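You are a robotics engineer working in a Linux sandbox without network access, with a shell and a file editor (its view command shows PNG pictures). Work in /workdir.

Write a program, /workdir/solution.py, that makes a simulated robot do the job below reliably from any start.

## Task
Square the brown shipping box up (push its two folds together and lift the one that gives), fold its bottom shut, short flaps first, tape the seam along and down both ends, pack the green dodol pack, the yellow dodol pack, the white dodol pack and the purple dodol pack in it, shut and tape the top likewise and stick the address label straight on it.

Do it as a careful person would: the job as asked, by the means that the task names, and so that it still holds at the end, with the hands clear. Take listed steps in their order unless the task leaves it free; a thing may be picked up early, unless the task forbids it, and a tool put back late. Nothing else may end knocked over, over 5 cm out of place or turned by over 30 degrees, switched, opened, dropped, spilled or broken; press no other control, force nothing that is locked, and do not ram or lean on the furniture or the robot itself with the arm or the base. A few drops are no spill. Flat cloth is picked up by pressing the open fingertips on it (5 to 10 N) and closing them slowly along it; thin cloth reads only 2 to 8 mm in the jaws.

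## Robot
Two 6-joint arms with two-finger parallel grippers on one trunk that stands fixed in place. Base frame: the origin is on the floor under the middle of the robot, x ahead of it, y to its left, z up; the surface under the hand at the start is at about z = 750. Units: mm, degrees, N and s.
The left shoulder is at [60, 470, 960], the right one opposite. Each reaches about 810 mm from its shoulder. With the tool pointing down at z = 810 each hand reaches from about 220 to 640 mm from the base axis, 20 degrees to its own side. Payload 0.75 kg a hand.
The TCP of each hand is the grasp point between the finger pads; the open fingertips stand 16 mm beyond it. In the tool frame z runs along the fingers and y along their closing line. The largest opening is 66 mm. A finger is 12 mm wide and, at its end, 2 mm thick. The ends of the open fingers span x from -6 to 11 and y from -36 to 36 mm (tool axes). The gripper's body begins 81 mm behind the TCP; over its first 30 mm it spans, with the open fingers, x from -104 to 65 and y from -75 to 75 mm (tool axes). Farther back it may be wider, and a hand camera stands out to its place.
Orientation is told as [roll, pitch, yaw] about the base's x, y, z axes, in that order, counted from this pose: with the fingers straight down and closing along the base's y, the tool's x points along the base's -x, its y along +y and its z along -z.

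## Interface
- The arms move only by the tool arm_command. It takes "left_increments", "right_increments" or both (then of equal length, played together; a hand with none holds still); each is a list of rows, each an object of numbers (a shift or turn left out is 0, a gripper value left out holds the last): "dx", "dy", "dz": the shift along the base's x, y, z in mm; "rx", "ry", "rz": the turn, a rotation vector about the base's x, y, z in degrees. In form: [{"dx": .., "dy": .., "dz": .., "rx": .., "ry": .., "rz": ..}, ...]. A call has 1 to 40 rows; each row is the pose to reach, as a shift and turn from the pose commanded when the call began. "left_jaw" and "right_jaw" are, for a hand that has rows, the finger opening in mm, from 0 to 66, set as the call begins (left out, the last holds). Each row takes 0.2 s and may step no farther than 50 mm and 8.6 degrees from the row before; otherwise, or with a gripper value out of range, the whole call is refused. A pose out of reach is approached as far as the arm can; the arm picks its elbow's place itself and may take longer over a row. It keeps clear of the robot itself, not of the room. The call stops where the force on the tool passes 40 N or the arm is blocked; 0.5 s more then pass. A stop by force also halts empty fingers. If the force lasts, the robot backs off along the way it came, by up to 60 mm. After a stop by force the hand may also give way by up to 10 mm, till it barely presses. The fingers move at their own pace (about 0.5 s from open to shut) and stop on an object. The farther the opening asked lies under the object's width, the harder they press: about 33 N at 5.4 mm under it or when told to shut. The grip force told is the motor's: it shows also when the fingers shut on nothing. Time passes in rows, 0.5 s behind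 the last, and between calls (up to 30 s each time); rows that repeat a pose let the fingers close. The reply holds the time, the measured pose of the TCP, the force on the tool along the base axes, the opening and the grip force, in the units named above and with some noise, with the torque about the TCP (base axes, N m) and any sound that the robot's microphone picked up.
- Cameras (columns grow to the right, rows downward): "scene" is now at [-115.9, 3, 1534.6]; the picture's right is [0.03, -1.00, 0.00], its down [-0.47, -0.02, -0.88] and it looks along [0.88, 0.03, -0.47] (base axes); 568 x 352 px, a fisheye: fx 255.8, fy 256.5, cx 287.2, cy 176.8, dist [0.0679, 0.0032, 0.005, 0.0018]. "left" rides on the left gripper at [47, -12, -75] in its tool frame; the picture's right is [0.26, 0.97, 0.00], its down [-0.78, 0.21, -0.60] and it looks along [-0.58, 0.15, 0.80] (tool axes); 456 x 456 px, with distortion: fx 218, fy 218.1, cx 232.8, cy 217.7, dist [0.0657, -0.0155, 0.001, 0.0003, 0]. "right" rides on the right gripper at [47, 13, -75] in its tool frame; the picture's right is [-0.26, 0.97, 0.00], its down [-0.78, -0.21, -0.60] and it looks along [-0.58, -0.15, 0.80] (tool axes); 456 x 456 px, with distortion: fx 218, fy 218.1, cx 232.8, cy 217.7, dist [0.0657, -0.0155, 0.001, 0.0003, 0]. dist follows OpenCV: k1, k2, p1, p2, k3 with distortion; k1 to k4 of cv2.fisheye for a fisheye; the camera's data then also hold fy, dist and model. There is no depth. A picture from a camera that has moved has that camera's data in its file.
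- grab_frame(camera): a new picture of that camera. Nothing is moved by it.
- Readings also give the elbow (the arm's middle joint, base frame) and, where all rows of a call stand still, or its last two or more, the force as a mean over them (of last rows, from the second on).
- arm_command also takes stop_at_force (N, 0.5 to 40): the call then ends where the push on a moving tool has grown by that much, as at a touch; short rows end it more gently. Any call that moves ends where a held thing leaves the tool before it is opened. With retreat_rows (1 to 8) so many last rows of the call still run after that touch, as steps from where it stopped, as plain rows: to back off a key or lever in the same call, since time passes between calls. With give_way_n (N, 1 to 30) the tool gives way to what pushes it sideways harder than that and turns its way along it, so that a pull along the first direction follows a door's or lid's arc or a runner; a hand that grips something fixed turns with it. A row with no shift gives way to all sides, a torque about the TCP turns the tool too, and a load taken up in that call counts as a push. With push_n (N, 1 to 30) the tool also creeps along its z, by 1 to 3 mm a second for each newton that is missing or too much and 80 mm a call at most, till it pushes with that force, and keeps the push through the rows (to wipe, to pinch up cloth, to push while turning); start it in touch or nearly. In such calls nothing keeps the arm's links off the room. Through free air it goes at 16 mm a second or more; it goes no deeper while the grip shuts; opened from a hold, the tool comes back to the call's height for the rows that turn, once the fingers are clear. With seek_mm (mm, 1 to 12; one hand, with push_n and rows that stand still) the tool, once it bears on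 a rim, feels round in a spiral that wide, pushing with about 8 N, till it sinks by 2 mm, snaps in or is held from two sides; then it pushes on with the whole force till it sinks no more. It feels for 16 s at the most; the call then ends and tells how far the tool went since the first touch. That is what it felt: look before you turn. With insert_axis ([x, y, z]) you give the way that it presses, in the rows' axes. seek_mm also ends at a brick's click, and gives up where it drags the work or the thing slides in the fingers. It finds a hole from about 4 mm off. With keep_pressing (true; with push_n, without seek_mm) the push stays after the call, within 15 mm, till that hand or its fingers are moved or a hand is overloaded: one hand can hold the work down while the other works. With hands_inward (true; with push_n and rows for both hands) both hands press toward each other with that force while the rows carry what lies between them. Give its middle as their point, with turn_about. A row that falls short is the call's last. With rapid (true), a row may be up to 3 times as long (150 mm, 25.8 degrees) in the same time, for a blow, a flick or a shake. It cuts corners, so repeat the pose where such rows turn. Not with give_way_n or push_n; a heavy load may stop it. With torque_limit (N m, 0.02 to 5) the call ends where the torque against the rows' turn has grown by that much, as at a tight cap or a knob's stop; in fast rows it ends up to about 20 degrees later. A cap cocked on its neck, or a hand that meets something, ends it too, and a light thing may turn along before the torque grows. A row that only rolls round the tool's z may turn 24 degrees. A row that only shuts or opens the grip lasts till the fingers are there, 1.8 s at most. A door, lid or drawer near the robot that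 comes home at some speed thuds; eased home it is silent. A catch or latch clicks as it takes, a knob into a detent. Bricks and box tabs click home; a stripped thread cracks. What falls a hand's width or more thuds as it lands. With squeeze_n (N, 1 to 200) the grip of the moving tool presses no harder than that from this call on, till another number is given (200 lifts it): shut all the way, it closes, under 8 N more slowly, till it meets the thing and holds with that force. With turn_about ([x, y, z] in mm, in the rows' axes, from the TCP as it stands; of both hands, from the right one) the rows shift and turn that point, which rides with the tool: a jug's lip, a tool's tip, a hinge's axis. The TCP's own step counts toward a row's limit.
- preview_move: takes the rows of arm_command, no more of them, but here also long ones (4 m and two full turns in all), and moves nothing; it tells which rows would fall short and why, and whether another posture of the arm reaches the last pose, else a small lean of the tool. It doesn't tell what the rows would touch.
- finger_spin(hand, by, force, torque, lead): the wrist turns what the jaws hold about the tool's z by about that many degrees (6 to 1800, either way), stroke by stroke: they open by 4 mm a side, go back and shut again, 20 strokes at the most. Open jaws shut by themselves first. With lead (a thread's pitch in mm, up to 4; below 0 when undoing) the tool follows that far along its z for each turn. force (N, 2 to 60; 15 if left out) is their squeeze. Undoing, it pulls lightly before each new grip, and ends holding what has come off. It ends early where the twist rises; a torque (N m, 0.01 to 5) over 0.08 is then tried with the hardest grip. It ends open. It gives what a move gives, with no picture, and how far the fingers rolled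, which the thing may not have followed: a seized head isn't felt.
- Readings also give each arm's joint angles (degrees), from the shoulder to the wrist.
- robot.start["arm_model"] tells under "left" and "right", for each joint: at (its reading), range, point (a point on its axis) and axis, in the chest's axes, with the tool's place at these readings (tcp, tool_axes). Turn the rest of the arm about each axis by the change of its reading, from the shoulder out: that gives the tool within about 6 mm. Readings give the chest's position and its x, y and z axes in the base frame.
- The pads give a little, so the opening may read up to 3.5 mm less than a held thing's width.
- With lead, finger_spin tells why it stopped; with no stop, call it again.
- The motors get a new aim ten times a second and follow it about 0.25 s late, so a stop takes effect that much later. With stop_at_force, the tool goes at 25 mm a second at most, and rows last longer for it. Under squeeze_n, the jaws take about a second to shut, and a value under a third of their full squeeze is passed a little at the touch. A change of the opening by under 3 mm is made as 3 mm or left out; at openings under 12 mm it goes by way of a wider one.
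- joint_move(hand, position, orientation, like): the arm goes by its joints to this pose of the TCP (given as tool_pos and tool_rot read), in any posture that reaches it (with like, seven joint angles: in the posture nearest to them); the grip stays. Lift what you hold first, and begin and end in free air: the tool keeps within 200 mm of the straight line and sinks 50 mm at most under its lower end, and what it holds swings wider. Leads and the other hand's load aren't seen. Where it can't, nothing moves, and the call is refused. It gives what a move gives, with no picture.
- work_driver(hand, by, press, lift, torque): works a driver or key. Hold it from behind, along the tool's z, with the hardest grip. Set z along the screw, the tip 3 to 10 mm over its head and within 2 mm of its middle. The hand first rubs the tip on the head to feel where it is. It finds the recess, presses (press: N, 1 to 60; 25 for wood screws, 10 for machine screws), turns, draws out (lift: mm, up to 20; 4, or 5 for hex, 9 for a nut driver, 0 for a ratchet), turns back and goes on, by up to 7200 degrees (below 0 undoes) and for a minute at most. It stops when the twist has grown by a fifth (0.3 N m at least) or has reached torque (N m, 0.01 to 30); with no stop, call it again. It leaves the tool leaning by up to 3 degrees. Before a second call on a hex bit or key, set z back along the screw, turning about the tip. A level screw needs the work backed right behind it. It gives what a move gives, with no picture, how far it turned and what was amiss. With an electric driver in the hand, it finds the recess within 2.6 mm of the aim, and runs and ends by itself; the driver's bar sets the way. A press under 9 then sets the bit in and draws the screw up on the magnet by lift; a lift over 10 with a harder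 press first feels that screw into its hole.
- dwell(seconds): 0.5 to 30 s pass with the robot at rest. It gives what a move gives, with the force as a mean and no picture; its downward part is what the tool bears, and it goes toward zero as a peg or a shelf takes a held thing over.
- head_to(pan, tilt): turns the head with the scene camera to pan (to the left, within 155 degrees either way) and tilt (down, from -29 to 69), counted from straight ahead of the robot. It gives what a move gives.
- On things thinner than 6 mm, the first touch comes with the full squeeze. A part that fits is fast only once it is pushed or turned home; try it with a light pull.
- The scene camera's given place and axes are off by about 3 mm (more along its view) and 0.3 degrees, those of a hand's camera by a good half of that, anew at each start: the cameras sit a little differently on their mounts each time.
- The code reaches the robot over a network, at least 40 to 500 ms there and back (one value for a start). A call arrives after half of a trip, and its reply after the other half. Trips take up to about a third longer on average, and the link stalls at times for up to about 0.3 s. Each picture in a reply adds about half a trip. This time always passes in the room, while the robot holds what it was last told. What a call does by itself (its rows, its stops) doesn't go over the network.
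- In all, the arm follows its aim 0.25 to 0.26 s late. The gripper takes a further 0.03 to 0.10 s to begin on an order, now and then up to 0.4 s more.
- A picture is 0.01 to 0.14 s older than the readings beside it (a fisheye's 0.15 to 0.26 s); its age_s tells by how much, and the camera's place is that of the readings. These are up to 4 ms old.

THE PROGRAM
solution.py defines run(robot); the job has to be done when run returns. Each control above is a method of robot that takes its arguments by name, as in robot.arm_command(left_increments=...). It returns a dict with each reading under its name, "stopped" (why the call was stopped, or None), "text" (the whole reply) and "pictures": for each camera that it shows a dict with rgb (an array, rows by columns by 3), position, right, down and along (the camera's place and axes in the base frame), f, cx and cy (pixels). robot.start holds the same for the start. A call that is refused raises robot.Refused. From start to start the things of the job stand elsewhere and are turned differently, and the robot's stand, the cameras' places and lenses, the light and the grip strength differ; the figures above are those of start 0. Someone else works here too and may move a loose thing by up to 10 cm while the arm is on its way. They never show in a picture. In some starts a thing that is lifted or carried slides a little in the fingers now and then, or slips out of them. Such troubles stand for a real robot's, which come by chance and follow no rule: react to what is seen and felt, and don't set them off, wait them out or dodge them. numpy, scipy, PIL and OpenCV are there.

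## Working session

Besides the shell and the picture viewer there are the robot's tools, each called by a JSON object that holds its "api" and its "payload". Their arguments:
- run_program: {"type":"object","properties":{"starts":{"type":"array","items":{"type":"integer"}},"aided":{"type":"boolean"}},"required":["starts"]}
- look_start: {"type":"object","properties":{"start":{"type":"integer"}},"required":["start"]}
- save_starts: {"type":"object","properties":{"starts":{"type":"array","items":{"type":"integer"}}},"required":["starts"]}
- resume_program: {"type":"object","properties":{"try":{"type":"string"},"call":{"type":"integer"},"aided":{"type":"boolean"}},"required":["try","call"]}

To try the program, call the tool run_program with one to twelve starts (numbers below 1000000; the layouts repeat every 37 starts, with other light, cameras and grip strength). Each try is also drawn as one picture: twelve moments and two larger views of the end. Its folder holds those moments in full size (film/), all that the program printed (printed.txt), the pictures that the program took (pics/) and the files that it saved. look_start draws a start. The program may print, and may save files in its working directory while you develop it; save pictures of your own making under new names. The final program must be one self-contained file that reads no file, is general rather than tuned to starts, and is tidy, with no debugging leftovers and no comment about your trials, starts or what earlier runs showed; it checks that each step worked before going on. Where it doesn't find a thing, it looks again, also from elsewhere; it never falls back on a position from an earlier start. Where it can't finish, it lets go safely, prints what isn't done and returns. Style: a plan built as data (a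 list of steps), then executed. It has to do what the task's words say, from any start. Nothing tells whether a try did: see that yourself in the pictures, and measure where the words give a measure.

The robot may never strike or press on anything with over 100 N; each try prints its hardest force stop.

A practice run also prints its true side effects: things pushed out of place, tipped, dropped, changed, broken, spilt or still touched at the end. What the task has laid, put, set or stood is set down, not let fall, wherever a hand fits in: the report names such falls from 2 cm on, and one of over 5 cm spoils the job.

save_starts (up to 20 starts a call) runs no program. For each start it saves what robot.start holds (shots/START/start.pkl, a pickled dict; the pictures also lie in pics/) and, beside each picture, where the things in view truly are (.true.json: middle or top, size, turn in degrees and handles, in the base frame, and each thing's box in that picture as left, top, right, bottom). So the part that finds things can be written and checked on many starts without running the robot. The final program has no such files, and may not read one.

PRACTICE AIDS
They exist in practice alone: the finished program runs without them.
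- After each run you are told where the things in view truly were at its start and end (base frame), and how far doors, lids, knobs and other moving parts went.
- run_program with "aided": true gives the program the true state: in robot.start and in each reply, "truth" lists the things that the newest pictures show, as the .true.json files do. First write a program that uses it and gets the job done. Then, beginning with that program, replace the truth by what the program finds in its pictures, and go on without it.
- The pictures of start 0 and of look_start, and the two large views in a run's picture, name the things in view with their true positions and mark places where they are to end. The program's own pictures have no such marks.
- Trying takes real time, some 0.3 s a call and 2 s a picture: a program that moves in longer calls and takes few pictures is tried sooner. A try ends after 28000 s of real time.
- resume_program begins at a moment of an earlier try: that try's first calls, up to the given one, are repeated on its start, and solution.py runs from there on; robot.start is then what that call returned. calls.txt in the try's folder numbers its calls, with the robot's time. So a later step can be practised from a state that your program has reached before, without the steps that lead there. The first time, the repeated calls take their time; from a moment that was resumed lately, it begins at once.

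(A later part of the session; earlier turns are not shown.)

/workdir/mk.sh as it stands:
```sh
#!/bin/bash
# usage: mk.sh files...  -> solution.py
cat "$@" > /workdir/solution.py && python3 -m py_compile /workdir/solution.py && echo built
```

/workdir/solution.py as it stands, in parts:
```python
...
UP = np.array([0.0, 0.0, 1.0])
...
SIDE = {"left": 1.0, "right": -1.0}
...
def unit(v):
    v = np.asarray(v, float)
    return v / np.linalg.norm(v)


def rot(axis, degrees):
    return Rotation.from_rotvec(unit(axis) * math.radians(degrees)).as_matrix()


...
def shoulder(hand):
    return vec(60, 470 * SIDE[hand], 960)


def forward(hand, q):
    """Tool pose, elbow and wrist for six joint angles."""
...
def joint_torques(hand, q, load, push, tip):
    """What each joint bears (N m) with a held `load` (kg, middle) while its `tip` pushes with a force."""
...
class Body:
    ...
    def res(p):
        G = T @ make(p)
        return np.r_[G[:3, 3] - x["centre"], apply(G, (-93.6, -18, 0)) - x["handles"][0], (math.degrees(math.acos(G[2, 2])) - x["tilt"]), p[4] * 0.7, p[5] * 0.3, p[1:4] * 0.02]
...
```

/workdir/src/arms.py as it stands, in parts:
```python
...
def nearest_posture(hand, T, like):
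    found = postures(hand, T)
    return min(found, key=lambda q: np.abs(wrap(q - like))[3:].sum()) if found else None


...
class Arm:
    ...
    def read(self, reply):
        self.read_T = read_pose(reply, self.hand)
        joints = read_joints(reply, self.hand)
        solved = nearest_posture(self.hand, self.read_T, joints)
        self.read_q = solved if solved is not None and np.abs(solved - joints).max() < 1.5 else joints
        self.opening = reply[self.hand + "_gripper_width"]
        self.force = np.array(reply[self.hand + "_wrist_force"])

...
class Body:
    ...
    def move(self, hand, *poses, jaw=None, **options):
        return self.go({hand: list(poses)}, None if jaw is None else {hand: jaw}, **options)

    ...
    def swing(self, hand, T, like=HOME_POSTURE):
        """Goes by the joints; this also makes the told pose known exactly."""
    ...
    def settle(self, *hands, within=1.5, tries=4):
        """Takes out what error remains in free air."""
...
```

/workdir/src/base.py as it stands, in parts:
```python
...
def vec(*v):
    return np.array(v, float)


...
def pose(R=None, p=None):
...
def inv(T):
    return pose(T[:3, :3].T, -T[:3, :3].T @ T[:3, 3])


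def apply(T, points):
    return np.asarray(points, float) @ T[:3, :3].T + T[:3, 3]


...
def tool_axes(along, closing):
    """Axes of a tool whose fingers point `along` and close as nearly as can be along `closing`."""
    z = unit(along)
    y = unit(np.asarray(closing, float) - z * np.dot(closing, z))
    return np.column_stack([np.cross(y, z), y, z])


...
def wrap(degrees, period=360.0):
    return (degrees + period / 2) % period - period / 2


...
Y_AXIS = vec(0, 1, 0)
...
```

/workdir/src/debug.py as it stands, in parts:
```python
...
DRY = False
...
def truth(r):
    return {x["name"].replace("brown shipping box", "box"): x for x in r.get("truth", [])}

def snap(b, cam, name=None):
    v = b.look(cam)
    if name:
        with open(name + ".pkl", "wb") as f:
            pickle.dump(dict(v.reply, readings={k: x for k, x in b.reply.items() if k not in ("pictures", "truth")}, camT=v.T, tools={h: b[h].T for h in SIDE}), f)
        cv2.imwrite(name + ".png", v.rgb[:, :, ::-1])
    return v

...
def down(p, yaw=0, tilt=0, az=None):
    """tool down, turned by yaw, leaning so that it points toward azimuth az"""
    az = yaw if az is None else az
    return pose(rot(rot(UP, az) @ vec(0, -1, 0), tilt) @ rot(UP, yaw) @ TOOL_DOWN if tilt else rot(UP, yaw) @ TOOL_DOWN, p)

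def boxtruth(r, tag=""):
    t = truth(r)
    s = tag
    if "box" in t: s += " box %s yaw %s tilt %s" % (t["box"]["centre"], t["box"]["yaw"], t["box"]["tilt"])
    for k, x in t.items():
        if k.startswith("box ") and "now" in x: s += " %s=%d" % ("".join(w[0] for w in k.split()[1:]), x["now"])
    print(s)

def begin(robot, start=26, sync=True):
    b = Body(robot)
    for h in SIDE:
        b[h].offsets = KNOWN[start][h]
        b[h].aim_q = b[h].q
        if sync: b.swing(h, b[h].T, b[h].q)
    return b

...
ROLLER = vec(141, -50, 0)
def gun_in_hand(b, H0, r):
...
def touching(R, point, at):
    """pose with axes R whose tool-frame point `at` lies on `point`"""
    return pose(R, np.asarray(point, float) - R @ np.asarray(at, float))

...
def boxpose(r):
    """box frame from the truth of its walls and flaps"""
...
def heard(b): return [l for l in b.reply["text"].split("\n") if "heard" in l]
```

View /workdir/v/a.png

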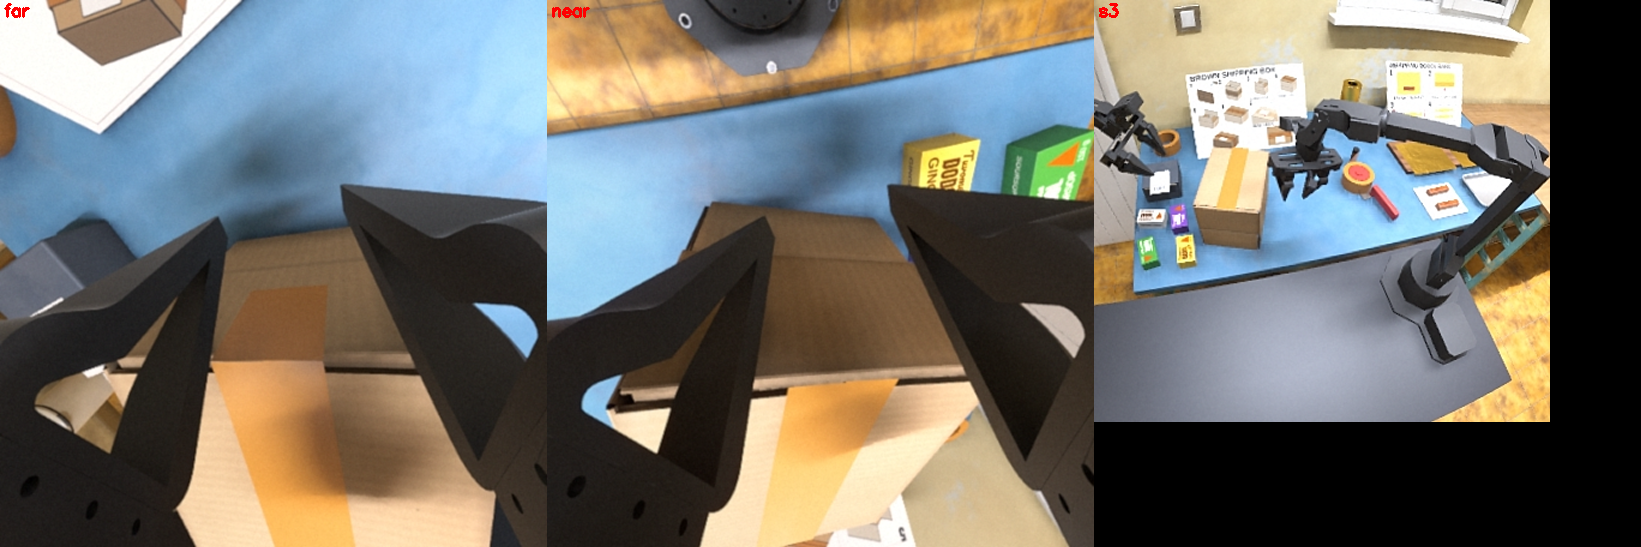

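```bash
cd /workdir; cat > /tmp/q.py <<'EOF'
import pickle,numpy as np,runpy
S=runpy.run_path('solution.py'); globals().update(S)
for n in "touch up edge top side top2 edge2 wall t40 t30 t20 away".split():
    r=pickle.load(open('runs/032_start26/%s.pkl'%n,'rb')); d=r['readings']
    print(n, r['tools']['left'][:3,3], d['left_wrist_force'], '| R', d['right_wrist_force'], d['right_torque'], d['right_gripper_width'])
L=pickle.load(open('runs/032_start26/log.pkl','rb'))
for h,name,t,tq,rq,f,tq2,lean,load in L:
    if h=='left' or 1: print(h[0],name[:5],t,(tq-rq).round(1), (forward(h,tq)[0][:3,3]-forward(h,rq)[0][:3,3]))
EOF
python3 /tmp/q.py
```

```text
touch [376.7 -47.  946.2] [-1.6, 2.5, 8.2] | R [18.9, 6.5, -2.2] [-0.46, -0.9, -0.04] 22.6
up [376.5 -47.1 946.1] [-0.6, 2.2, 8.6] | R [-11.3, -10.9, -13.2] [-0.04, -1.05, -0.08] 22.9
edge [376.6 -47.  946.1] [-1.6, 0.9, 7.3] | R [9.8, 3.5, -1.5] [0.1, -0.43, 0.01] 22.3
top [376.2 -47.2 945.9] [0.0, 0.3, 7.3] | R [11.4, 9.2, 5.4] [-0.15, 0.27, 0.05] 21.7
side [416.3   5.9 946.4] [7.8, -6.6, 11.4] | R [8.2, 6.9, 3.0] [-0.02, 0.13, 0.06] 21.7
top2 [416.4   6.4 946.3] [3.0, -3.2, 9.9] | R [3.0, -12.0, -3.9] [-0.05, -0.06, 0.27] 21.7
edge2 [416.5   6.5 946.2] [2.4, -2.1, 9.6] | R [-6.0, 3.4, 7.7] [-0.14, 0.13, -0.47] 21.7
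wall [416.5   6.4 946.3] [1.5, -1.4, 9.2] | R [-0.5, 2.2, -0.1] [0.15, 0.08, -0.02] 22.3
t40 [416.5   6.5 946.3] [2.1, -1.2, 9.7] | R [0.8, 10.3, -5.5] [0.11, 0.07, -0.17] 22.3
t30 [416.5   6.5 946.3] [1.1, -0.7, 8.9] | R [0.7, 9.5, -5.8] [0.06, 0.11, -0.14] 22.0
t20 [416.6   6.6 946.3] [0.9, -0.8, 8.8] | R [0.2, 8.8, -3.8] [0.04, 0.17, -0.08] 22.0
away [416.6   6.6 946.4] [0.5, -0.6, 8.7] | R [0.5, 2.3, -8.6] [0.01, 0.1, -0.08] 22.0
l joint 610.2 [-0. -0.  0.  0.  0. -0.] [0.  0.1 0.1]
r joint 610.2 [ 0.  -1.5 -0.6  0.7 -0.1 -0. ] [-1.6  1.7 16.5]
l arm_c 612.9 [ 0.   0.  -0.  -0.2  0.   0.1] [0.1 0.1 0. ]
r arm_c 612.9 [ 0.  -3.2 -0.7  0.7 -0.  -0.4] [-5.7 -0.7 40.9]
l arm_c 613.9 [ 0.  -0.   0.  -0.2  0.   0.2] [-0.   0.1  0.1]
r arm_c 613.9 [-0.2 -1.5 -2.   0.6  0.5 -0.4] [-0.5 -0.5 31. ]
l arm_c 615.0 [ 0.  -0.   0.  -0.2  0.   0.2] [-0.   0.1  0.1]
r arm_c 615.0 [-0.2 -0.8 -1.1  0.5 -0.2 -0.2] [ 1.7  0.1 17.5]
l arm_c 616.1 [ 0.  -0.  -0.  -0.2  0.   0.1] [0.1 0.1 0.1]
r arm_c 616.1 [ 0.  -3.9  0.3  0.6 -0.8 -0.3] [-6.  -2.3 42.1]
l arm_c 617.1 [ 0.  -0.   0.  -0.1  0.  -0. ] [0.  0.1 0.1]
r arm_c 617.1 [ 0.1 -3.7 -0.1  0.6 -0.5 -0.2] [-7.1 -1.2 42.2]
l arm_c 620.4 [-0.  -0.   0.   0.  -0.  -0.2] [0.2 0.2 0.1]
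r arm_c 620.4 [ 1.2 -3.4 -0.1  1.8  0.3  2.3] [-17.6   9.4  38.3]
l arm_c 623.9 [-0.  -0.   0.  -0.   0.  -0.3] [0.4 0.3 0.2]
r arm_c 623.9 [ 1.1 -0.5 -1.8  1.2  1.   3. ] [-11.2  10.8  18.3]
l arm_c 627.7 [-0.  -0.  -0.  -0.   0.  -0.3] [0.3 0.2 0.2]
r arm_c 627.7 [ 0.7 -2.8 -0.3  0.2  0.1  1.4] [-12.3   0.9  30.3]
l arm_c 632.5 [-0.1 -0.1  0.1 -0.1 -0.1 -0.1] [0.7 0.4 0.4]
r arm_c 632.5 [ 0.2 -2.  -0.2 -0.1 -0.1  0. ] [-5.7 -3.3 21.6]
l joint 634.2 [-0.1 -2.8  0.4 -0.2 -0.5  0.1] [ 0.9  1.  27.5]
r joint 634.2 [ 0.2 -2.  -0.2 -0.2 -0.2  0.1] [-5.4 -3.2 21.6]
l arm_c 638.5 [-0.1  0.   0.1 -0.8  0.  -0. ] [ 0.7  2.4 -3. ]
r arm_c 638.5 [ 0.2 -1.9 -0.3 -0.1 -0.1 -0.1] [-5.  -2.9 21.4]
l arm_c 648.0 [-0.   0.1 -0.  -0.8  0.1 -0.1] [ 0.7  2.  -2.9]
r arm_c 648.0 [ 0.4 -0.1 -0.9  0.2  0.3  1.8] [-2.8  1.8  6.4]
l arm_c 650.6 [-0.   0.1 -0.  -0.8  0.1 -0.1] [ 0.7  1.9 -2.9]
r arm_c 650.6 [ 0.1 -0.5 -0.9 -0.1  0.1  0.7] [-1.   1.1 10.3]
l arm_c 654.7 [-0.   0.2 -0.2 -0.8  0.3 -0. ] [ 0.6  1.8 -2.8]
r arm_c 654.7 [-1.  -0.1  0.4 -0.3  0.   0.1] [ 9.9 -3.  -0.8]
l arm_c 658.3 [ 0.   0.2 -0.2 -0.9  0.2 -0. ] [ 0.6  1.9 -2.9]
r arm_c 658.3 [-0.2 -0.8  0.1 -1.  -0.1 -0.3] [1.6 0.  9.1]
l arm_c 662.0 [ 0.   0.2 -0.2 -0.9  0.2 -0. ] [ 0.6  1.8 -2.9]
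r arm_c 662.0 [-0.1 -2.7 -0.4 -0.8 -0.  -1. ] [ 1.4 -3.  28.8]
l arm_c 665.0 [-0.   0.3 -0.3 -0.8  0.4 -0.1] [ 0.6  1.8 -2.9]
r arm_c 665.0 [-0.1 -3.  -0.2 -0.4 -0.5 -1.1] [-0.  -4.4 29.7]
l arm_c 668.0 [-0.   0.3 -0.3 -0.8  0.3 -0.1] [ 0.5  1.7 -2.9]
r arm_c 668.0 [-0.3 -2.4 -0.7 -0.4 -0.2 -1. ] [ 2.2 -3.7 27.8]
l arm_c 674.2 [-0.   0.3 -0.3 -0.8  0.3 -0.1] [ 0.5  1.7 -3. ]
r arm_c 674.2 [-0.1 -2.5 -0.9 -0.6 -0.5 -0.6] [ 0.8 -6.7 28.6]
```

```bash
cd /workdir; cat > /tmp/q.py <<'EOF'
import pickle,numpy as np,runpy,glob
S=runpy.run_path('solution.py'); globals().update(S)
rows=[]
for f in sorted(glob.glob('runs/*/log.pkl')):
    for h,name,t,tq,rq,F,M,lean,load in pickle.load(open(f,'rb')):
        T,elbow,wrist=forward(h,rq); s=-SIDE[h]; base=shoulder(h)
        pitch=rot(UP,s*rq[0])[:,1]; fore=unit(wrist-elbow)
        axes=np.array([s*UP,pitch,pitch,s*fore,rot(fore,s*rq[3])@pitch,s*T[:3,2]]); org=np.array([base,base,elbow,wrist,wrist,wrist])
        tau=(axes*(np.cross((T[:3,3]-org)/1000,F)+np.array(M))).sum(1)
        g=joint_torques(h,rq,(0,np.zeros(3)),np.zeros(3),np.zeros(3))
        rows.append((h,tq-rq,tau,g,load))
for h in SIDE:
  for j in range(6):
    d=np.array([r[1][j] for r in rows if r[0]==h]); tau=np.array([r[2][j] for r in rows if r[0]==h]); g=np.array([r[3][j] for r in rows if r[0]==h])
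    A=np.c_[d,g,np.ones(len(d))]; c=np.linalg.lstsq(A,tau,rcond=None)[0]; res=tau-A@c
    print(h,j,len(d),'tau = %.2f*d + %.2f*g + %.2f'%tuple(c),'res %.2f'%res.std(),'sd tau %.2f d %.2f'%(tau.std(),d.std()))
EOF
python3 /tmp/q.py
```

```text
left 0 93 tau = -0.63*d + 0.00*g + -0.42 res 0.48 sd tau 0.50 d 0.22
left 1 93 tau = -1.81*d + -0.56*g + 1.23 res 1.08 sd tau 2.33 d 0.94
left 2 93 tau = -2.81*d + -1.73*g + 4.78 res 1.34 sd tau 1.56 d 0.29
left 3 93 tau = -0.90*d + -1.39*g + -0.21 res 0.36 sd tau 0.59 d 0.44
left 4 93 tau = -0.91*d + 1.00*g + -0.56 res 0.95 sd tau 0.99 d 0.29
left 5 93 tau = -0.10*d + 2.13*g + 0.01 res 0.04 sd tau 0.06 d 0.42
right 0 93 tau = -2.23*d + 0.00*g + -0.21 res 0.78 sd tau 0.98 d 0.26
right 1 93 tau = -1.04*d + 0.25*g + -2.15 res 1.71 sd tau 2.06 d 1.02
right 2 93 tau = -3.79*d + -0.67*g + 1.08 res 1.68 sd tau 2.90 d 0.64
right 3 93 tau = -0.25*d + 0.16*g + 0.02 res 0.39 sd tau 0.41 d 0.50
right 4 93 tau = 1.36*d + -1.82*g + 0.03 res 1.53 sd tau 1.66 d 0.38
right 5 93 tau = -0.14*d + -0.54*g + -0.00 res 0.09 sd tau 0.13 d 0.66
```

```bash
cd /workdir; tail -36 runs/032_start26/calls.txt | head -24
cat >> src/debug.py <<'EOF'

def station(B, z=930.5): return pose(rot(UP, wrap(math.degrees(math.atan2(B[1, 0], B[0, 0])), 180)), (B[0, 3], B[1, 3], z))
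def finger(S, h, x, y, z, tilt, turn=0, roll=0, which=0, side=11):
    s = SIDE[h]
    M = rot(UP, turn) @ rot(vec(0, 1, 0), roll) @ tool_axes(lean(-90 * s, tilt), (s, 0, 0))
    return S @ touching(M, (x, y, z), (side, which * s * 34, 16))
def roller_at(S, H, x, z, tilt=0, y=0, f=(0, 0)):
    M = rot(Y_AXIS, -tilt) @ np.column_stack([(0, 0, -1), (1, 0, 0), (0, -1, 0)])
    return S @ pose(M, vec(x, y, z) - M @ ROLLER) @ inv(H), S[:3, :3] @ vec(f[0], 0, f[1])
GUN_H = inv(down((-52, -18, -4), 0, 38) @ pose(rot(UP, 180)))
EOF
cat > exp/e27.py <<'EOF'

def run(robot):
    b = begin(robot, sync=False)
    R, L = b["right"], b["left"]
    R.load = (0.4, vec(50, 0, 45))
    r = snap(b, "scene", "s0").reply; B = boxpose(r); boxtruth(r)
    S = station(B)
    H = gun_in_hand(b, GUN_H, r)
    R.tip = apply(H, ROLLER)
    at = lambda *a, **k: roller_at(S, H, *a, **k)
    b.swing("right", at(30, 12.5, 10, f=(0, -8)), R.q)
    def step(tag, *poses, **kw):
        b.move("right", *poses, **dict(dict(step=6, turn=3, hold=2), **kw))
        print(tag, "roller", apply(inv(S) @ R.T @ H, ROLLER), "F", S[:3, :3].T @ R.force, heard(b), "q", nearest_posture("right", R.told, R.read_q) - R.read_q)
        v = snap(b, "scene", tag); print("    box", apply(inv(S), boxpose(v.reply)[:3, 3]), "L", apply(inv(S), L.T[:3, 3]))
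        if not DRY and "red tape gun" in truth(v.reply): gun_in_hand(b, H, v.reply)
    L.tip = vec(11, -34, 16)
    b.swing("left", finger(S, "left", -11, 31, 3, 35, 62, 0, 1), L.q)
    hook = lambda x, z: finger(S, "left", x, 40, z, 62, 20, 22, -1)
    print("hook tip", apply(inv(S) @ hook(56, 0), (4, 33, 16)), "at corner", [apply(inv(S) @ hook(56, 0), (x, 33, z)) for x, z in ((11, -6), (-8, -6), (14, -14))])
    b.move("left", finger(S, "left", -11, 31, 15, 35, 62, 0, 1), finger(S, "left", 20, 70, 40, 55, 30), hook(70, 35), hook(70, 6), step=12); b.settle("left"); print(L.q)
    b.move("left", hook(60, 4), (hook(60, 0), -12 * UP), step=4)
    boxtruth(snap(b, "scene", "side").reply); snap(b, "left", "hook")
    step("top2", at(-40, 12.5, 35, f=(0, -8)), at(-108, 12.5, 52, f=(0, -8)))
    step("edge2", at(-118, 12.5, 52, f=(0, -6)), at(-132, 2, 54, f=(0, -1)), at(-130, -6, 55))
    step("touch", at(-126, -8, 55, f=(3, 0)), at(-126, -10, 55, f=(7, 0)))
    step("wall", at(-126, -35, 55, f=(7, 0)))
    step("wall2", at(-126, -64, 55, f=(7, 0)))
    step("t40", at(-126, -64, 40, f=(6, 0)))
    step("t30", at(-128, -64, 30, f=(6, 0)))
    step("t20", at(-133, -64, 20, f=(6, 0)))
    step("off", at(-145, -64, 20))
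    step("away", at(-175, -64, 20))
    step("away2", at(-175, 20, 20, -160))
EOF
./mk.sh src/base.py src/cam.py src/boxmodel.py src/arms.py src/debug.py exp/e27.py; python3 dry.py runs/032_start26/top.pkl 2>&1 | grep -v "box" | cut -c1-200 | tail -30
```

```text
180 607.7 s grab_frame
181 608.3 s grab_frame
182 608.9 s grab_frame
183 610.2 s joint_move
184 612.9 s arm_command
185 613.9 s arm_command
186 615.0 s arm_command
187 616.1 s arm_command
188 617.1 s arm_command
189 617.5 s grab_frame
190 620.4 s arm_command
191 620.8 s grab_frame
192 623.9 s arm_command
193 624.3 s grab_frame
194 627.7 s arm_command
195 628.0 s grab_frame
196 632.5 s arm_command
197 632.8 s grab_frame
198 634.2 s joint_move
199 638.5 s arm_command
200 638.9 s grab_frame
201 648.0 s arm_command
202 650.6 s arm_command
203 651.1 s grab_frame
built
in hand [-2.1 10.5  0.5  1.8 -0.3  0.8] 0.2
hook tip [117.7  59.  -19.4] at corner [array([111.4,  80.8, -15.5]), array([120.3,  74.6,   0. ]), array([108.9,  88.9, -14.5])]
Traceback (most recent call last):
  File "/workdir/dry.py", line 36, in <module>
    f=Fake(); S['run'](f); print('dry ok, t',f.state['time_s'])
              ~~~~~~~~^^^
  File "/workdir/solution.py", line 624, in run
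    b.move("left", finger(S, "left", -11, 31, 15, 35, 62, 0, 1), finger(S, "left", 20, 70, 40, 55, 30), hook(70, 35), hook(70, 6), step=12); b.settle("left"); print(L.q)
    ~~~~~~^^^^^^^^^^^^^^^^^^^^^^^^^^^^^^^^^^^^^^^^^^^^^^^^^^^^^^^^^^^^^^^^^^^^^^^^^^^^^^^^^^^^^^^^^^^^^^^^^^^^^^^^^^^^^^^^^^^^^^^^^^^^^^^^^
  File "/workdir/solution.py", line 423, in move
    return self.go({hand: list(poses)}, None if jaw is None else {hand: jaw}, **options)
           ~~~~~~~^^^^^^^^^^^^^^^^^^^^^^^^^^^^^^^^^^^^^^^^^^^^^^^^^^^^^^^^^^^^^^^^^^^^^^
  File "/workdir/solution.py", line 418, in go
    raise Failed(f"the {hand} hand cannot follow a path to {rows[hand][-1][0][:3, 3].round()}")
<run_path>.Failed: the left hand cannot follow a path to [516. -38. 940.]
```

```bash
cd /workdir; cat exp/layouts.py; cat dev.py; python3 - <<'EOF'
import json
for s in range(37):
    t=json.load(open(f'/workdir/shots/{s}/pics/000_scene.true.json'))
    t=t if isinstance(t,list) else t.get('things',t)
    d={x['name']:x for x in t}
    def c(n):
        x=d.get(n)
        return '%4d %4d %4d'%(x['centre'][0],x['centre'][1],x['yaw']) if x else '      -       '
    print('%2d'%s,'box',c('brown shipping box'),'| feed',c('label feeder'),'| gun',c('red tape gun'),'|',' ; '.join(c(k+' dodol pack') for k in('green','yellow','white','purple')))
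EOF
```

```text
import json,glob,numpy as np,cv2,math
def things(s):
    d={}
    for f in glob.glob(f'/workdir/shots/{s}/pics/*.true.json'):
        t=json.load(open(f))
        for x in (t if isinstance(t,list) else t['things']): d[x['name']]=x
    return d
if __name__=="__main__":
  ims=[]
  for s in range(37):
    d=things(s); im=np.full((220,380,3),255,np.uint8)
    def P(x,y): return (int(190-(y+100)/3),int(220-(x-150)/3))
    def rect(c,sz,yaw,col):
        a=math.radians(yaw);u=np.array([math.cos(a),math.sin(a)]);v=np.array([-u[1],u[0]])
        cv2.polylines(im,[np.array([P(*(np.array(c[:2])+i*u*sz[0]/2+j*v*sz[1]/2)) for i,j in((-1,-1),(1,-1),(1,1),(-1,1))])],True,col,1)
    for sy in (470,-470):
        cv2.circle(im,P(60,sy),596//3,(200,200,200),1);cv2.circle(im,P(60,sy),739//3,(220,220,160),1)
    line=f'{s:2d}'
    for n,x in d.items():
        if 'pack' in n: rect(x['centre'],x['size'],x['yaw'],(0,150,0))
        if 'feeder' in n or 'label' in n: rect(x['centre'],x['size'],x['yaw'],(0,0,0))
        if 'gun' in n: rect(x['centre'],(306,125),x['yaw'],(0,0,255))
    x=d['brown shipping box inside'];a=math.radians(x['yaw']);c=np.array(x['top'][:2])+80*np.array([math.cos(a),math.sin(a)])+42*np.array([-math.sin(a),math.cos(a)])
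    rect(c,(380,258),x['yaw'],(0,100,180))
    pk=np.array([v['centre'][:2] for n,v in d.items() if 'pack' in n])
    print(s,'box',c.round(),x['yaw'],'packs x',pk[:,0].min(),pk[:,0].max(),'y',pk[:,1].min(),pk[:,1].max(),len(pk),'label',d.get('address label',{}).get('centre'),'gun',d.get('red tape gun',{}).get('centre'),d.get('red tape gun',{}).get('yaw'))
    cv2.putText(im,str(s),(2,14),0,0.5,(0,0,0),1); cv2.line(im,P(300,470),P(300,-700),(230,230,230)); cv2.line(im,P(150,0),P(800,0),(230,230,230)); cv2.rectangle(im,(0,0),(379,219),(0,0,0))
    ims.append(im)
  while len(ims)%5: ims.append(ims[0]*0)
  cv2.imwrite('/workdir/v/a.png',np.vstack([np.hstack(ims[i:i+5]) for i in range(0,len(ims),5)]))
import pickle, json, os, sys, glob
exec(open('/workdir/src/base.py').read()); exec(open('/workdir/src/cam.py').read())
np.set_printoptions(precision=1, suppress=True, linewidth=200)
def load(f):
    r=pickle.load(open(f,"rb")); r=dict(r.get("readings",{}),**r)
    v=View(list(r['pictures'].values())[0]); v.reply=r
    v.truth={x["name"].replace("brown shipping box", "box"): x for x in r.get("truth", [])}
    return v
def topview(v,z,x0,x1,y0,y1,res=0.5,grid=20,T=None):
    xs=np.arange(x1,x0,-res); ys=np.arange(y1,y0,-res)
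    P=np.stack(np.broadcast_arrays(xs[:,None],ys[None,:],z),-1).astype(float)
    if T is not None: P=apply(T,P)
    im=v.sample(P)[:,:,::-1].copy()
    if grid:
        o=im.copy()
        for x in np.arange(np.ceil(x0/grid)*grid,x1,grid):
            r=int(round((x1-x)/res)); cv2.line(o,(0,r),(im.shape[1],r),(0,255,0),1); cv2.putText(im,'%d'%x,(0,r),0,0.4,(0,255,255),1)
        for y in np.arange(np.ceil(y0/grid)*grid,y1,grid):
            c=int(round((y1-y)/res)); cv2.line(o,(c,0),(c,im.shape[0]),(0,255,0),1); cv2.putText(im,'%d'%y,(c,12),0,0.4,(0,255,255),1)
        im=cv2.addWeighted(im,0.75,o,0.25,0)
    return im
exec(open('/workdir/src/boxmodel.py').read())
def draw_plates(v,plates,im=None,s=2,col=(0,255,0)):
    if im is None: im=cv2.resize(v.rgb[:,:,::-1],None,fx=s,fy=s,interpolation=cv2.INTER_CUBIC)
    M,A,S=plates
    for m,a,z in zip(M,A,S):
        c=[m+a@(z*[i,j,1]) for i,j in((-1,-1),(1,-1),(1,1),(-1,1),(-1,-1))]
        P=np.concatenate([np.linspace(c[i],c[i+1],30) for i in range(4)])
        d=P-v.T[:3,3]; L=np.linalg.norm(d,axis=1)
        vis=hits(plates,v.T[:3,3],d/L[:,None]).min(1)>L-8
        for p in v.project(P[vis]):
            if abs(p).max()<3000: cv2.circle(im,tuple(np.round((p+0.5)*s-0.5).astype(int).tolist()),0 if s<2 else 1,col,-1)
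    return im
def flat_box(x,y,yaw):
    R=rot(UP,yaw+90)@np.column_stack([(0,1,0),(0,0,1),(1,0,0)])
    a=math.radians(2)
    return Box(pose(R,vec(x,y,753.5)+R@vec(-80*math.cos(a),80*math.sin(a),0)),2)
 0 box  398 -185  -73 | feed       -        | gun       -        |  355  161  -10 ;  401   51   33 ;  463  162    0 ;  519   53    5
 1 box  451  -97 -102 | feed  664  208 -113 | gun       -        |  357  235   -7 ;  368  122   85 ;  465  229  118 ;  478  116  -70
 2 box  440 -198  -90 | feed  601   58  -90 | gun       -        |  330   92   -3 ;  297  -28   76 ;  474  119  170 ;  420  -30  162
 3 box  490  -97  -90 | feed  651  158  -90 | gun       -        |  404  181  104 ;  380   98    0 ;  498  193    3 ;  506  117  165
 4 box  490  -97  -90 | feed  651  158  -90 | gun       -        |  395  219    7 ;  345  133 -146 ;  504  176  169 ;  498   98    6
 5 box  440  -98  -90 | feed  601  158  -90 | gun       -        |  330  192   -3 ;  301   71  -49 ;  479  140 -172 ;  456   53    2
 6 box       -        | feed  677  108 -105 | gun  530 -559   -2 |  367  128  -56 ;  428   13  108 ;  485  156    2 ;  526   27  -49
 7 box  412  -82  -77 | feed  697  205  -65 | gun       -        |  404  206  175 ;  367  120 -174 ;  538  252  139 ;  562  144   77
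 8 box  473  -80  -67 | feed  681  184  -90 | gun       -        |  409  222  -10 ;  426  128  105 ;  525  267  156 ;  540  156  -76
 9 box  448 -215  -93 | feed  637   74 -104 | gun       -        |  345  128 -173 ;  385   13   17 ;  459  144   86 ;  498   35    7
10 box  522 -171 -107 | feed  706   94 -103 | gun       -        |  391  124   -9 ;  367   23   98 ;  511  133   -3 ;  525   42   24
11 box  490 -197  -90 | feed  651   58  -90 | gun       -        |  339  109   26 ;  328  -37  105 ;  491  111  -54 ;  498   -2    6
12 box  452 -127  -98 | feed  611  178  -94 | gun       -        |  293  187  151 ;  353   93   17 ;  464  102    0 ;  584   51  -11
13 box  436 -117  -58 | feed  587  138  -91 | gun       -        |  305  205   -9 ;  315   74 -180 ;  415  197  -16 ;  434  115    1
14 box       -        | feed       -        | gun       -        |  397  142  112 ;  388   28   52 ;  498  151 -127 ;  524   14    6
15 box  485  -92  -82 | feed  652  127  -74 | gun       -        |  331  198   13 ;  312   88   13 ;  480  191 -143 ;  454   89  -29
16 box  490  -77  -95 | feed  672  144 -106 | gun       -        |  387  149  138 ;  331   26 -101 ;  515  188   14 ;  498   98    6
17 box  440  -48  -90 | feed  601  208  -90 | gun       -        |  330  242   -3 ;  316  149  -81 ;  472  262 -142 ;  474  147  -30
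18 box       -        | feed  651  108  -90 | gun       -        |  380  142   -3 ;  391   72 -178 ;  498  142    3 ;  498   48    6
19 box  448 -110  -72 | feed       -        | gun       -        |  579   98 -106 ;  356  136  172 ;  512  193    3 ;  493   93 -104
20 box  432   -9  -85 | feed  614  195  -87 | gun       -        |  311  299  112 ;  347  173   86 ;  416  288  -13 ;  472  182  -49
21 box  436   28  -81 | feed  623  241 -110 | gun       -        |  316  300   13 ;  302  165    4 ;  447  279 -177 ;  429  208   -8
22 box  379  -24  -87 | feed  611  120  -64 | gun       -        |  344  249    8 ;  331  154   48 ;  487  247   -4 ;  471  138   -8
23 box       -        | feed  663  -54  -64 | gun       -        |  356    9   -4 ;  351  -77  147 ;  537   68    2 ;  508   -9  167
24 box       -        | feed  700  120  -83 | gun       -        |  362  138  -24 ;  360   10    2 ;  501  146   48 ;  501   27 -145
25 box  385 -179  -81 | feed  676   81 -104 | gun       -        |  383  102  -10 ;  394   25   -3 ;  496  133   28 ;  510   23   18
26 box  440  -97  -90 | feed  601  158  -90 | gun       -        |  346  207 -170 ;  330   98    0 ;  467  196 -100 ;  448   98    6
27 box       -        | feed       -        | gun       -        |  311  158  111 ;  311   19   91 ;  522  179  -76 ;  407  101  106
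28 box       -        | feed       -        | gun       -        |  353  175 -177 ;  422   90  150 ;  474  210 -112 ;  524   91 -108
29 box  490  -48  -90 | feed  651  208  -90 | gun       -        |  380  242   -3 ;  352  141  110 ;  515  196   37 ;  565  101 -180
30 box  416 -146  -65 | feed  658  137  -70 | gun       -        |  291  175  -92 ;  306   61   36 ;  495  168  -12 ;  407  102  -87
31 box       -        | feed  671   55 -125 | gun       -        |  361  147   -7 ;  347   41   72 ;  483  145   -9 ;  465   30  134
32 box  448   -7  -87 | feed  601  208  -90 | gun       -        |  330  243   -3 ;  312  155  156 ;  458  264 -138 ;  448  148    6
33 box       -        | feed  637  127  -90 | gun       -        |  310  156   29 ;  273   23  105 ;  449  206    4 ;  458  121   16
34 box  427 -145  -76 | feed  657  116  -87 | gun       -        |  325  188   67 ;  326   76   53 ;  499  176    2 ;  457   77  106
35 box  441  -54  -81 | feed  667  114 -110 | gun       -        |  387  252  -12 ;  352  153   82 ;  552  238    5 ;  525  136 -114
36 box       -        | feed  607  -15  -84 | gun  519 -615   11 |  331   97   21 ;  309  -19   23 ;  467   73    5 ;  475  -30  -51
```

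```bash
cd /workdir; python3 exp/layouts.py > /dev/null
```

```text
(no output)
```

View /workdir/v/a.png

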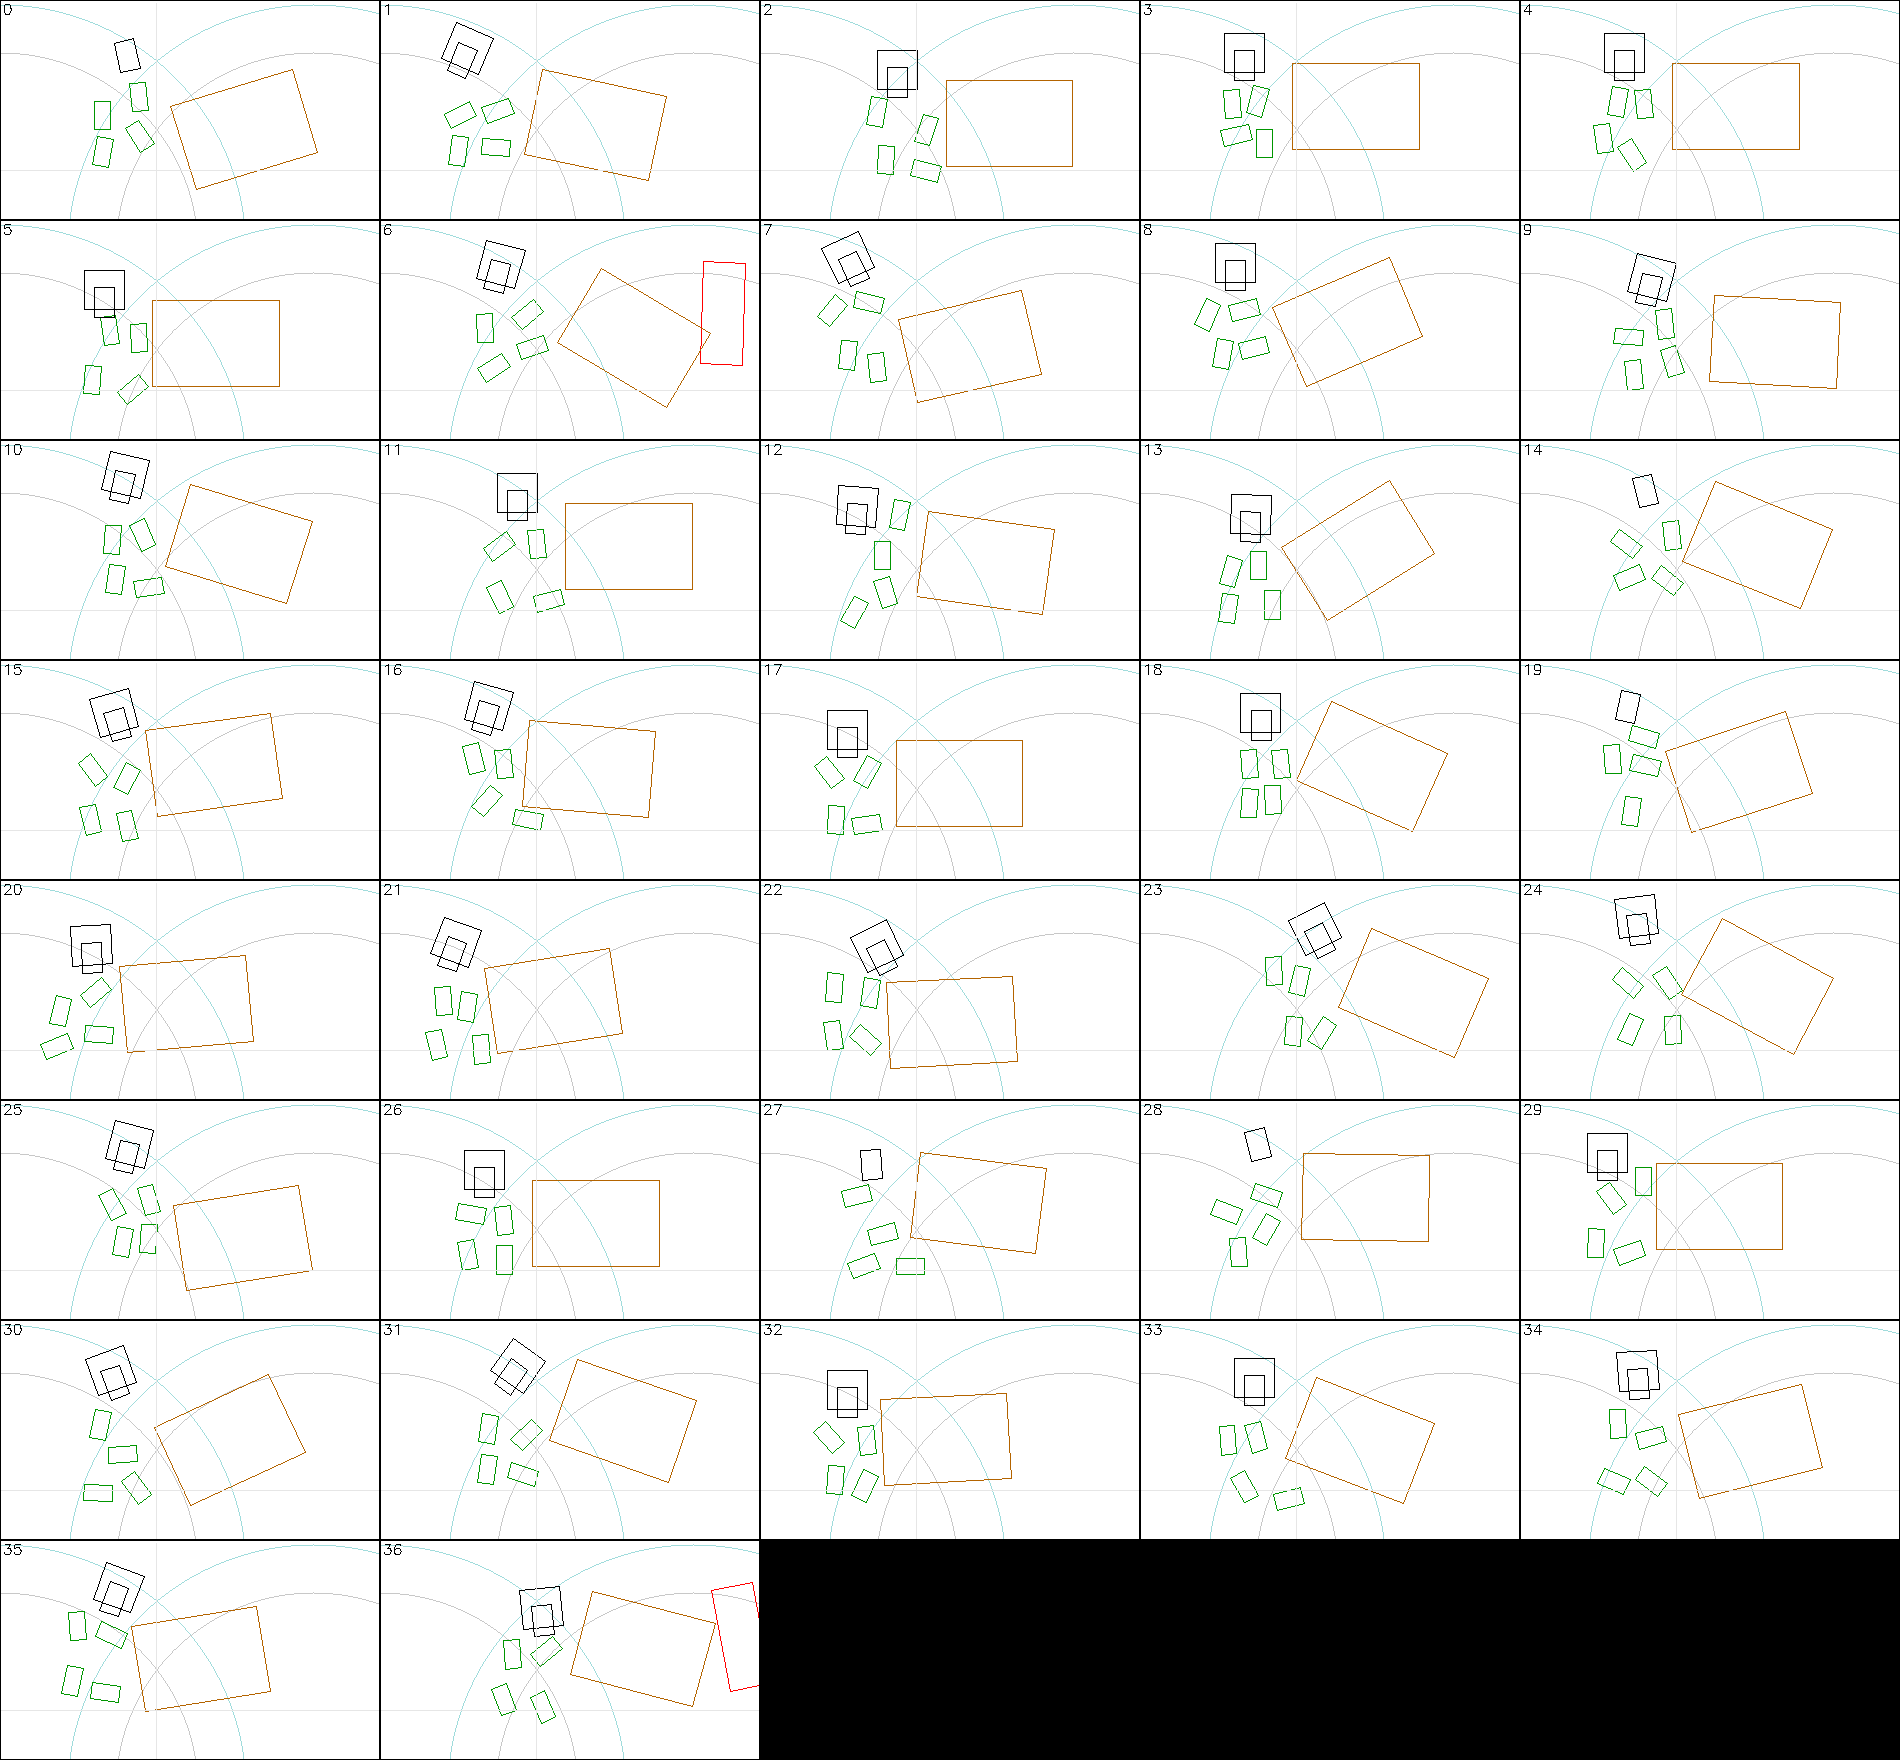

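```bash
cd /workdir; python3 - <<'EOF'
s=open('exp/e27.py').read()
s=s.replace('hook = lambda x, z: finger(S, "left", x, 40, z, 62, 20, 22, -1)','hook = lambda x, z: S @ touching(rot(lean(-72, 62), 22) @ tool_axes(lean(-72, 62), (1, 0, 0)), (x, 40, z), (11, -34, 16))')
open('exp/e27.py','w').write(s)
EOF
./mk.sh src/base.py src/cam.py src/boxmodel.py src/arms.py src/debug.py exp/e27.py; python3 dry.py runs/032_start26/top.pkl 2>&1 | grep -v "box" | cut -c1-200 | tail -30
```

```text
built
in hand [-2.1 10.5  0.5  1.8 -0.3  0.8] 0.2
hook tip [113.2  38.8  35.5] at corner [array([109.8,  61. ,  40.5]), array([102.9,  50.7,  54.9]), array([108.7,  69.4,  42. ])]
[  36.4   50.8   46.4   62.3   58.2 -112.1]
top2 roller [-115.4    3.    13.2] F [ 6.9 12.9  5.4] ['heard: rip, rip'] q [ 0.  0. -0.  0.  0.  0.]
edge2 roller [-127.     1.     2.4] F [ 6.9 12.9  5.4] ['heard: rip, rip'] q [ 0. -0. -0.  0.  0. -0.]
touch roller [-85.   -0.6   7.8] F [ 6.9 12.9  5.4] ['heard: rip, rip'] q [0. 0. 0. 0. 0. 0.]
wall roller [-85.6  -0.2 -21.5] F [ 6.9 12.9  5.4] ['heard: rip, rip'] q [ 0.  0.  0. -0.  0.  0.]
wall2 roller [-86.1  -0.1 -51. ] F [ 6.9 12.9  5.4] ['heard: rip, rip'] q [ 0.  0.  0. -0.  0.  0.]
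t40 roller [-87.7   1.2 -35.1] F [ 6.9 12.9  5.4] ['heard: rip, rip'] q [-0.  0.  0. -0.  0.  0.]
t30 roller [-88.3   1.  -36.6] F [ 6.9 12.9  5.4] ['heard: rip, rip'] q [ 0.  0.  0. -0. -0.  0.]
t20 roller [-93.    2.4 -37.2] F [ 6.9 12.9  5.4] ['heard: rip, rip'] q [ 0.  0.  0. -0. -0.  0.]
off roller [-145.9   10.   -41.6] F [ 6.9 12.9  5.4] ['heard: rip, rip'] q [ 0. -0.  0. -0. -0.  0.]
away roller [-176.6   11.   -48.4] F [ 6.9 12.9  5.4] ['heard: rip, rip'] q [ 0. -0.  0. -0. -0.  0.]
away2 roller [-172.2 -160.8   28.8] F [ 6.9 12.9  5.4] ['heard: rip, rip'] q [-0. -0.  0.  0. -0. -0.]
dry ok, t 682.1
```

```bash
cd /workdir; sed -i 's/rot(lean(-72, 62), 22)/rot(lean(-72, 62), -26)/' exp/e27.py
./mk.sh src/base.py src/cam.py src/boxmodel.py src/arms.py src/debug.py exp/e27.py; python3 dry.py runs/032_start26/top.pkl 2>&1 | grep -v "box" | cut -c1-200 | head -5; python3 - <<'EOF'
import runpy,numpy as np
globals().update(runpy.run_path('/workdir/solution.py'))
M=rot(lean(-72, 62), -26) @ tool_axes(lean(-72, 62), (1, 0, 0)); print(M.round(2))
print(tool_axes(lean(-90,45),(1,0,0)).round(2))
EOF
```

```text
built
in hand [-2.1 10.5  0.5  1.8 -0.3  0.8] 0.2
hook tip [116.9  66.3 -11.7] at corner [array([107.9,  87.1,  -7.3]), array([115.9,  80.8,   8.7]), array([104.5,  94.9,  -6.1])]
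[ 34.7  53.2  46.1  63.7  58.7 -67.4]
top2 roller [-115.4    3.    13.2] F [ 6.9 12.9  5.4] ['heard: rip, rip'] q [ 0.  0. -0.  0.  0.  0.]
edge2 roller [-127.     1.     2.4] F [ 6.9 12.9  5.4] ['heard: rip, rip'] q [ 0. -0. -0.  0.  0. -0.]
[[-0.4  0.9  0.3]
 [ 0.3  0.4 -0.8]
 [-0.8 -0.3 -0.5]]
[[ 0.   1.   0. ]
 [ 0.7  0.  -0.7]
 [-0.7  0.  -0.7]]
```

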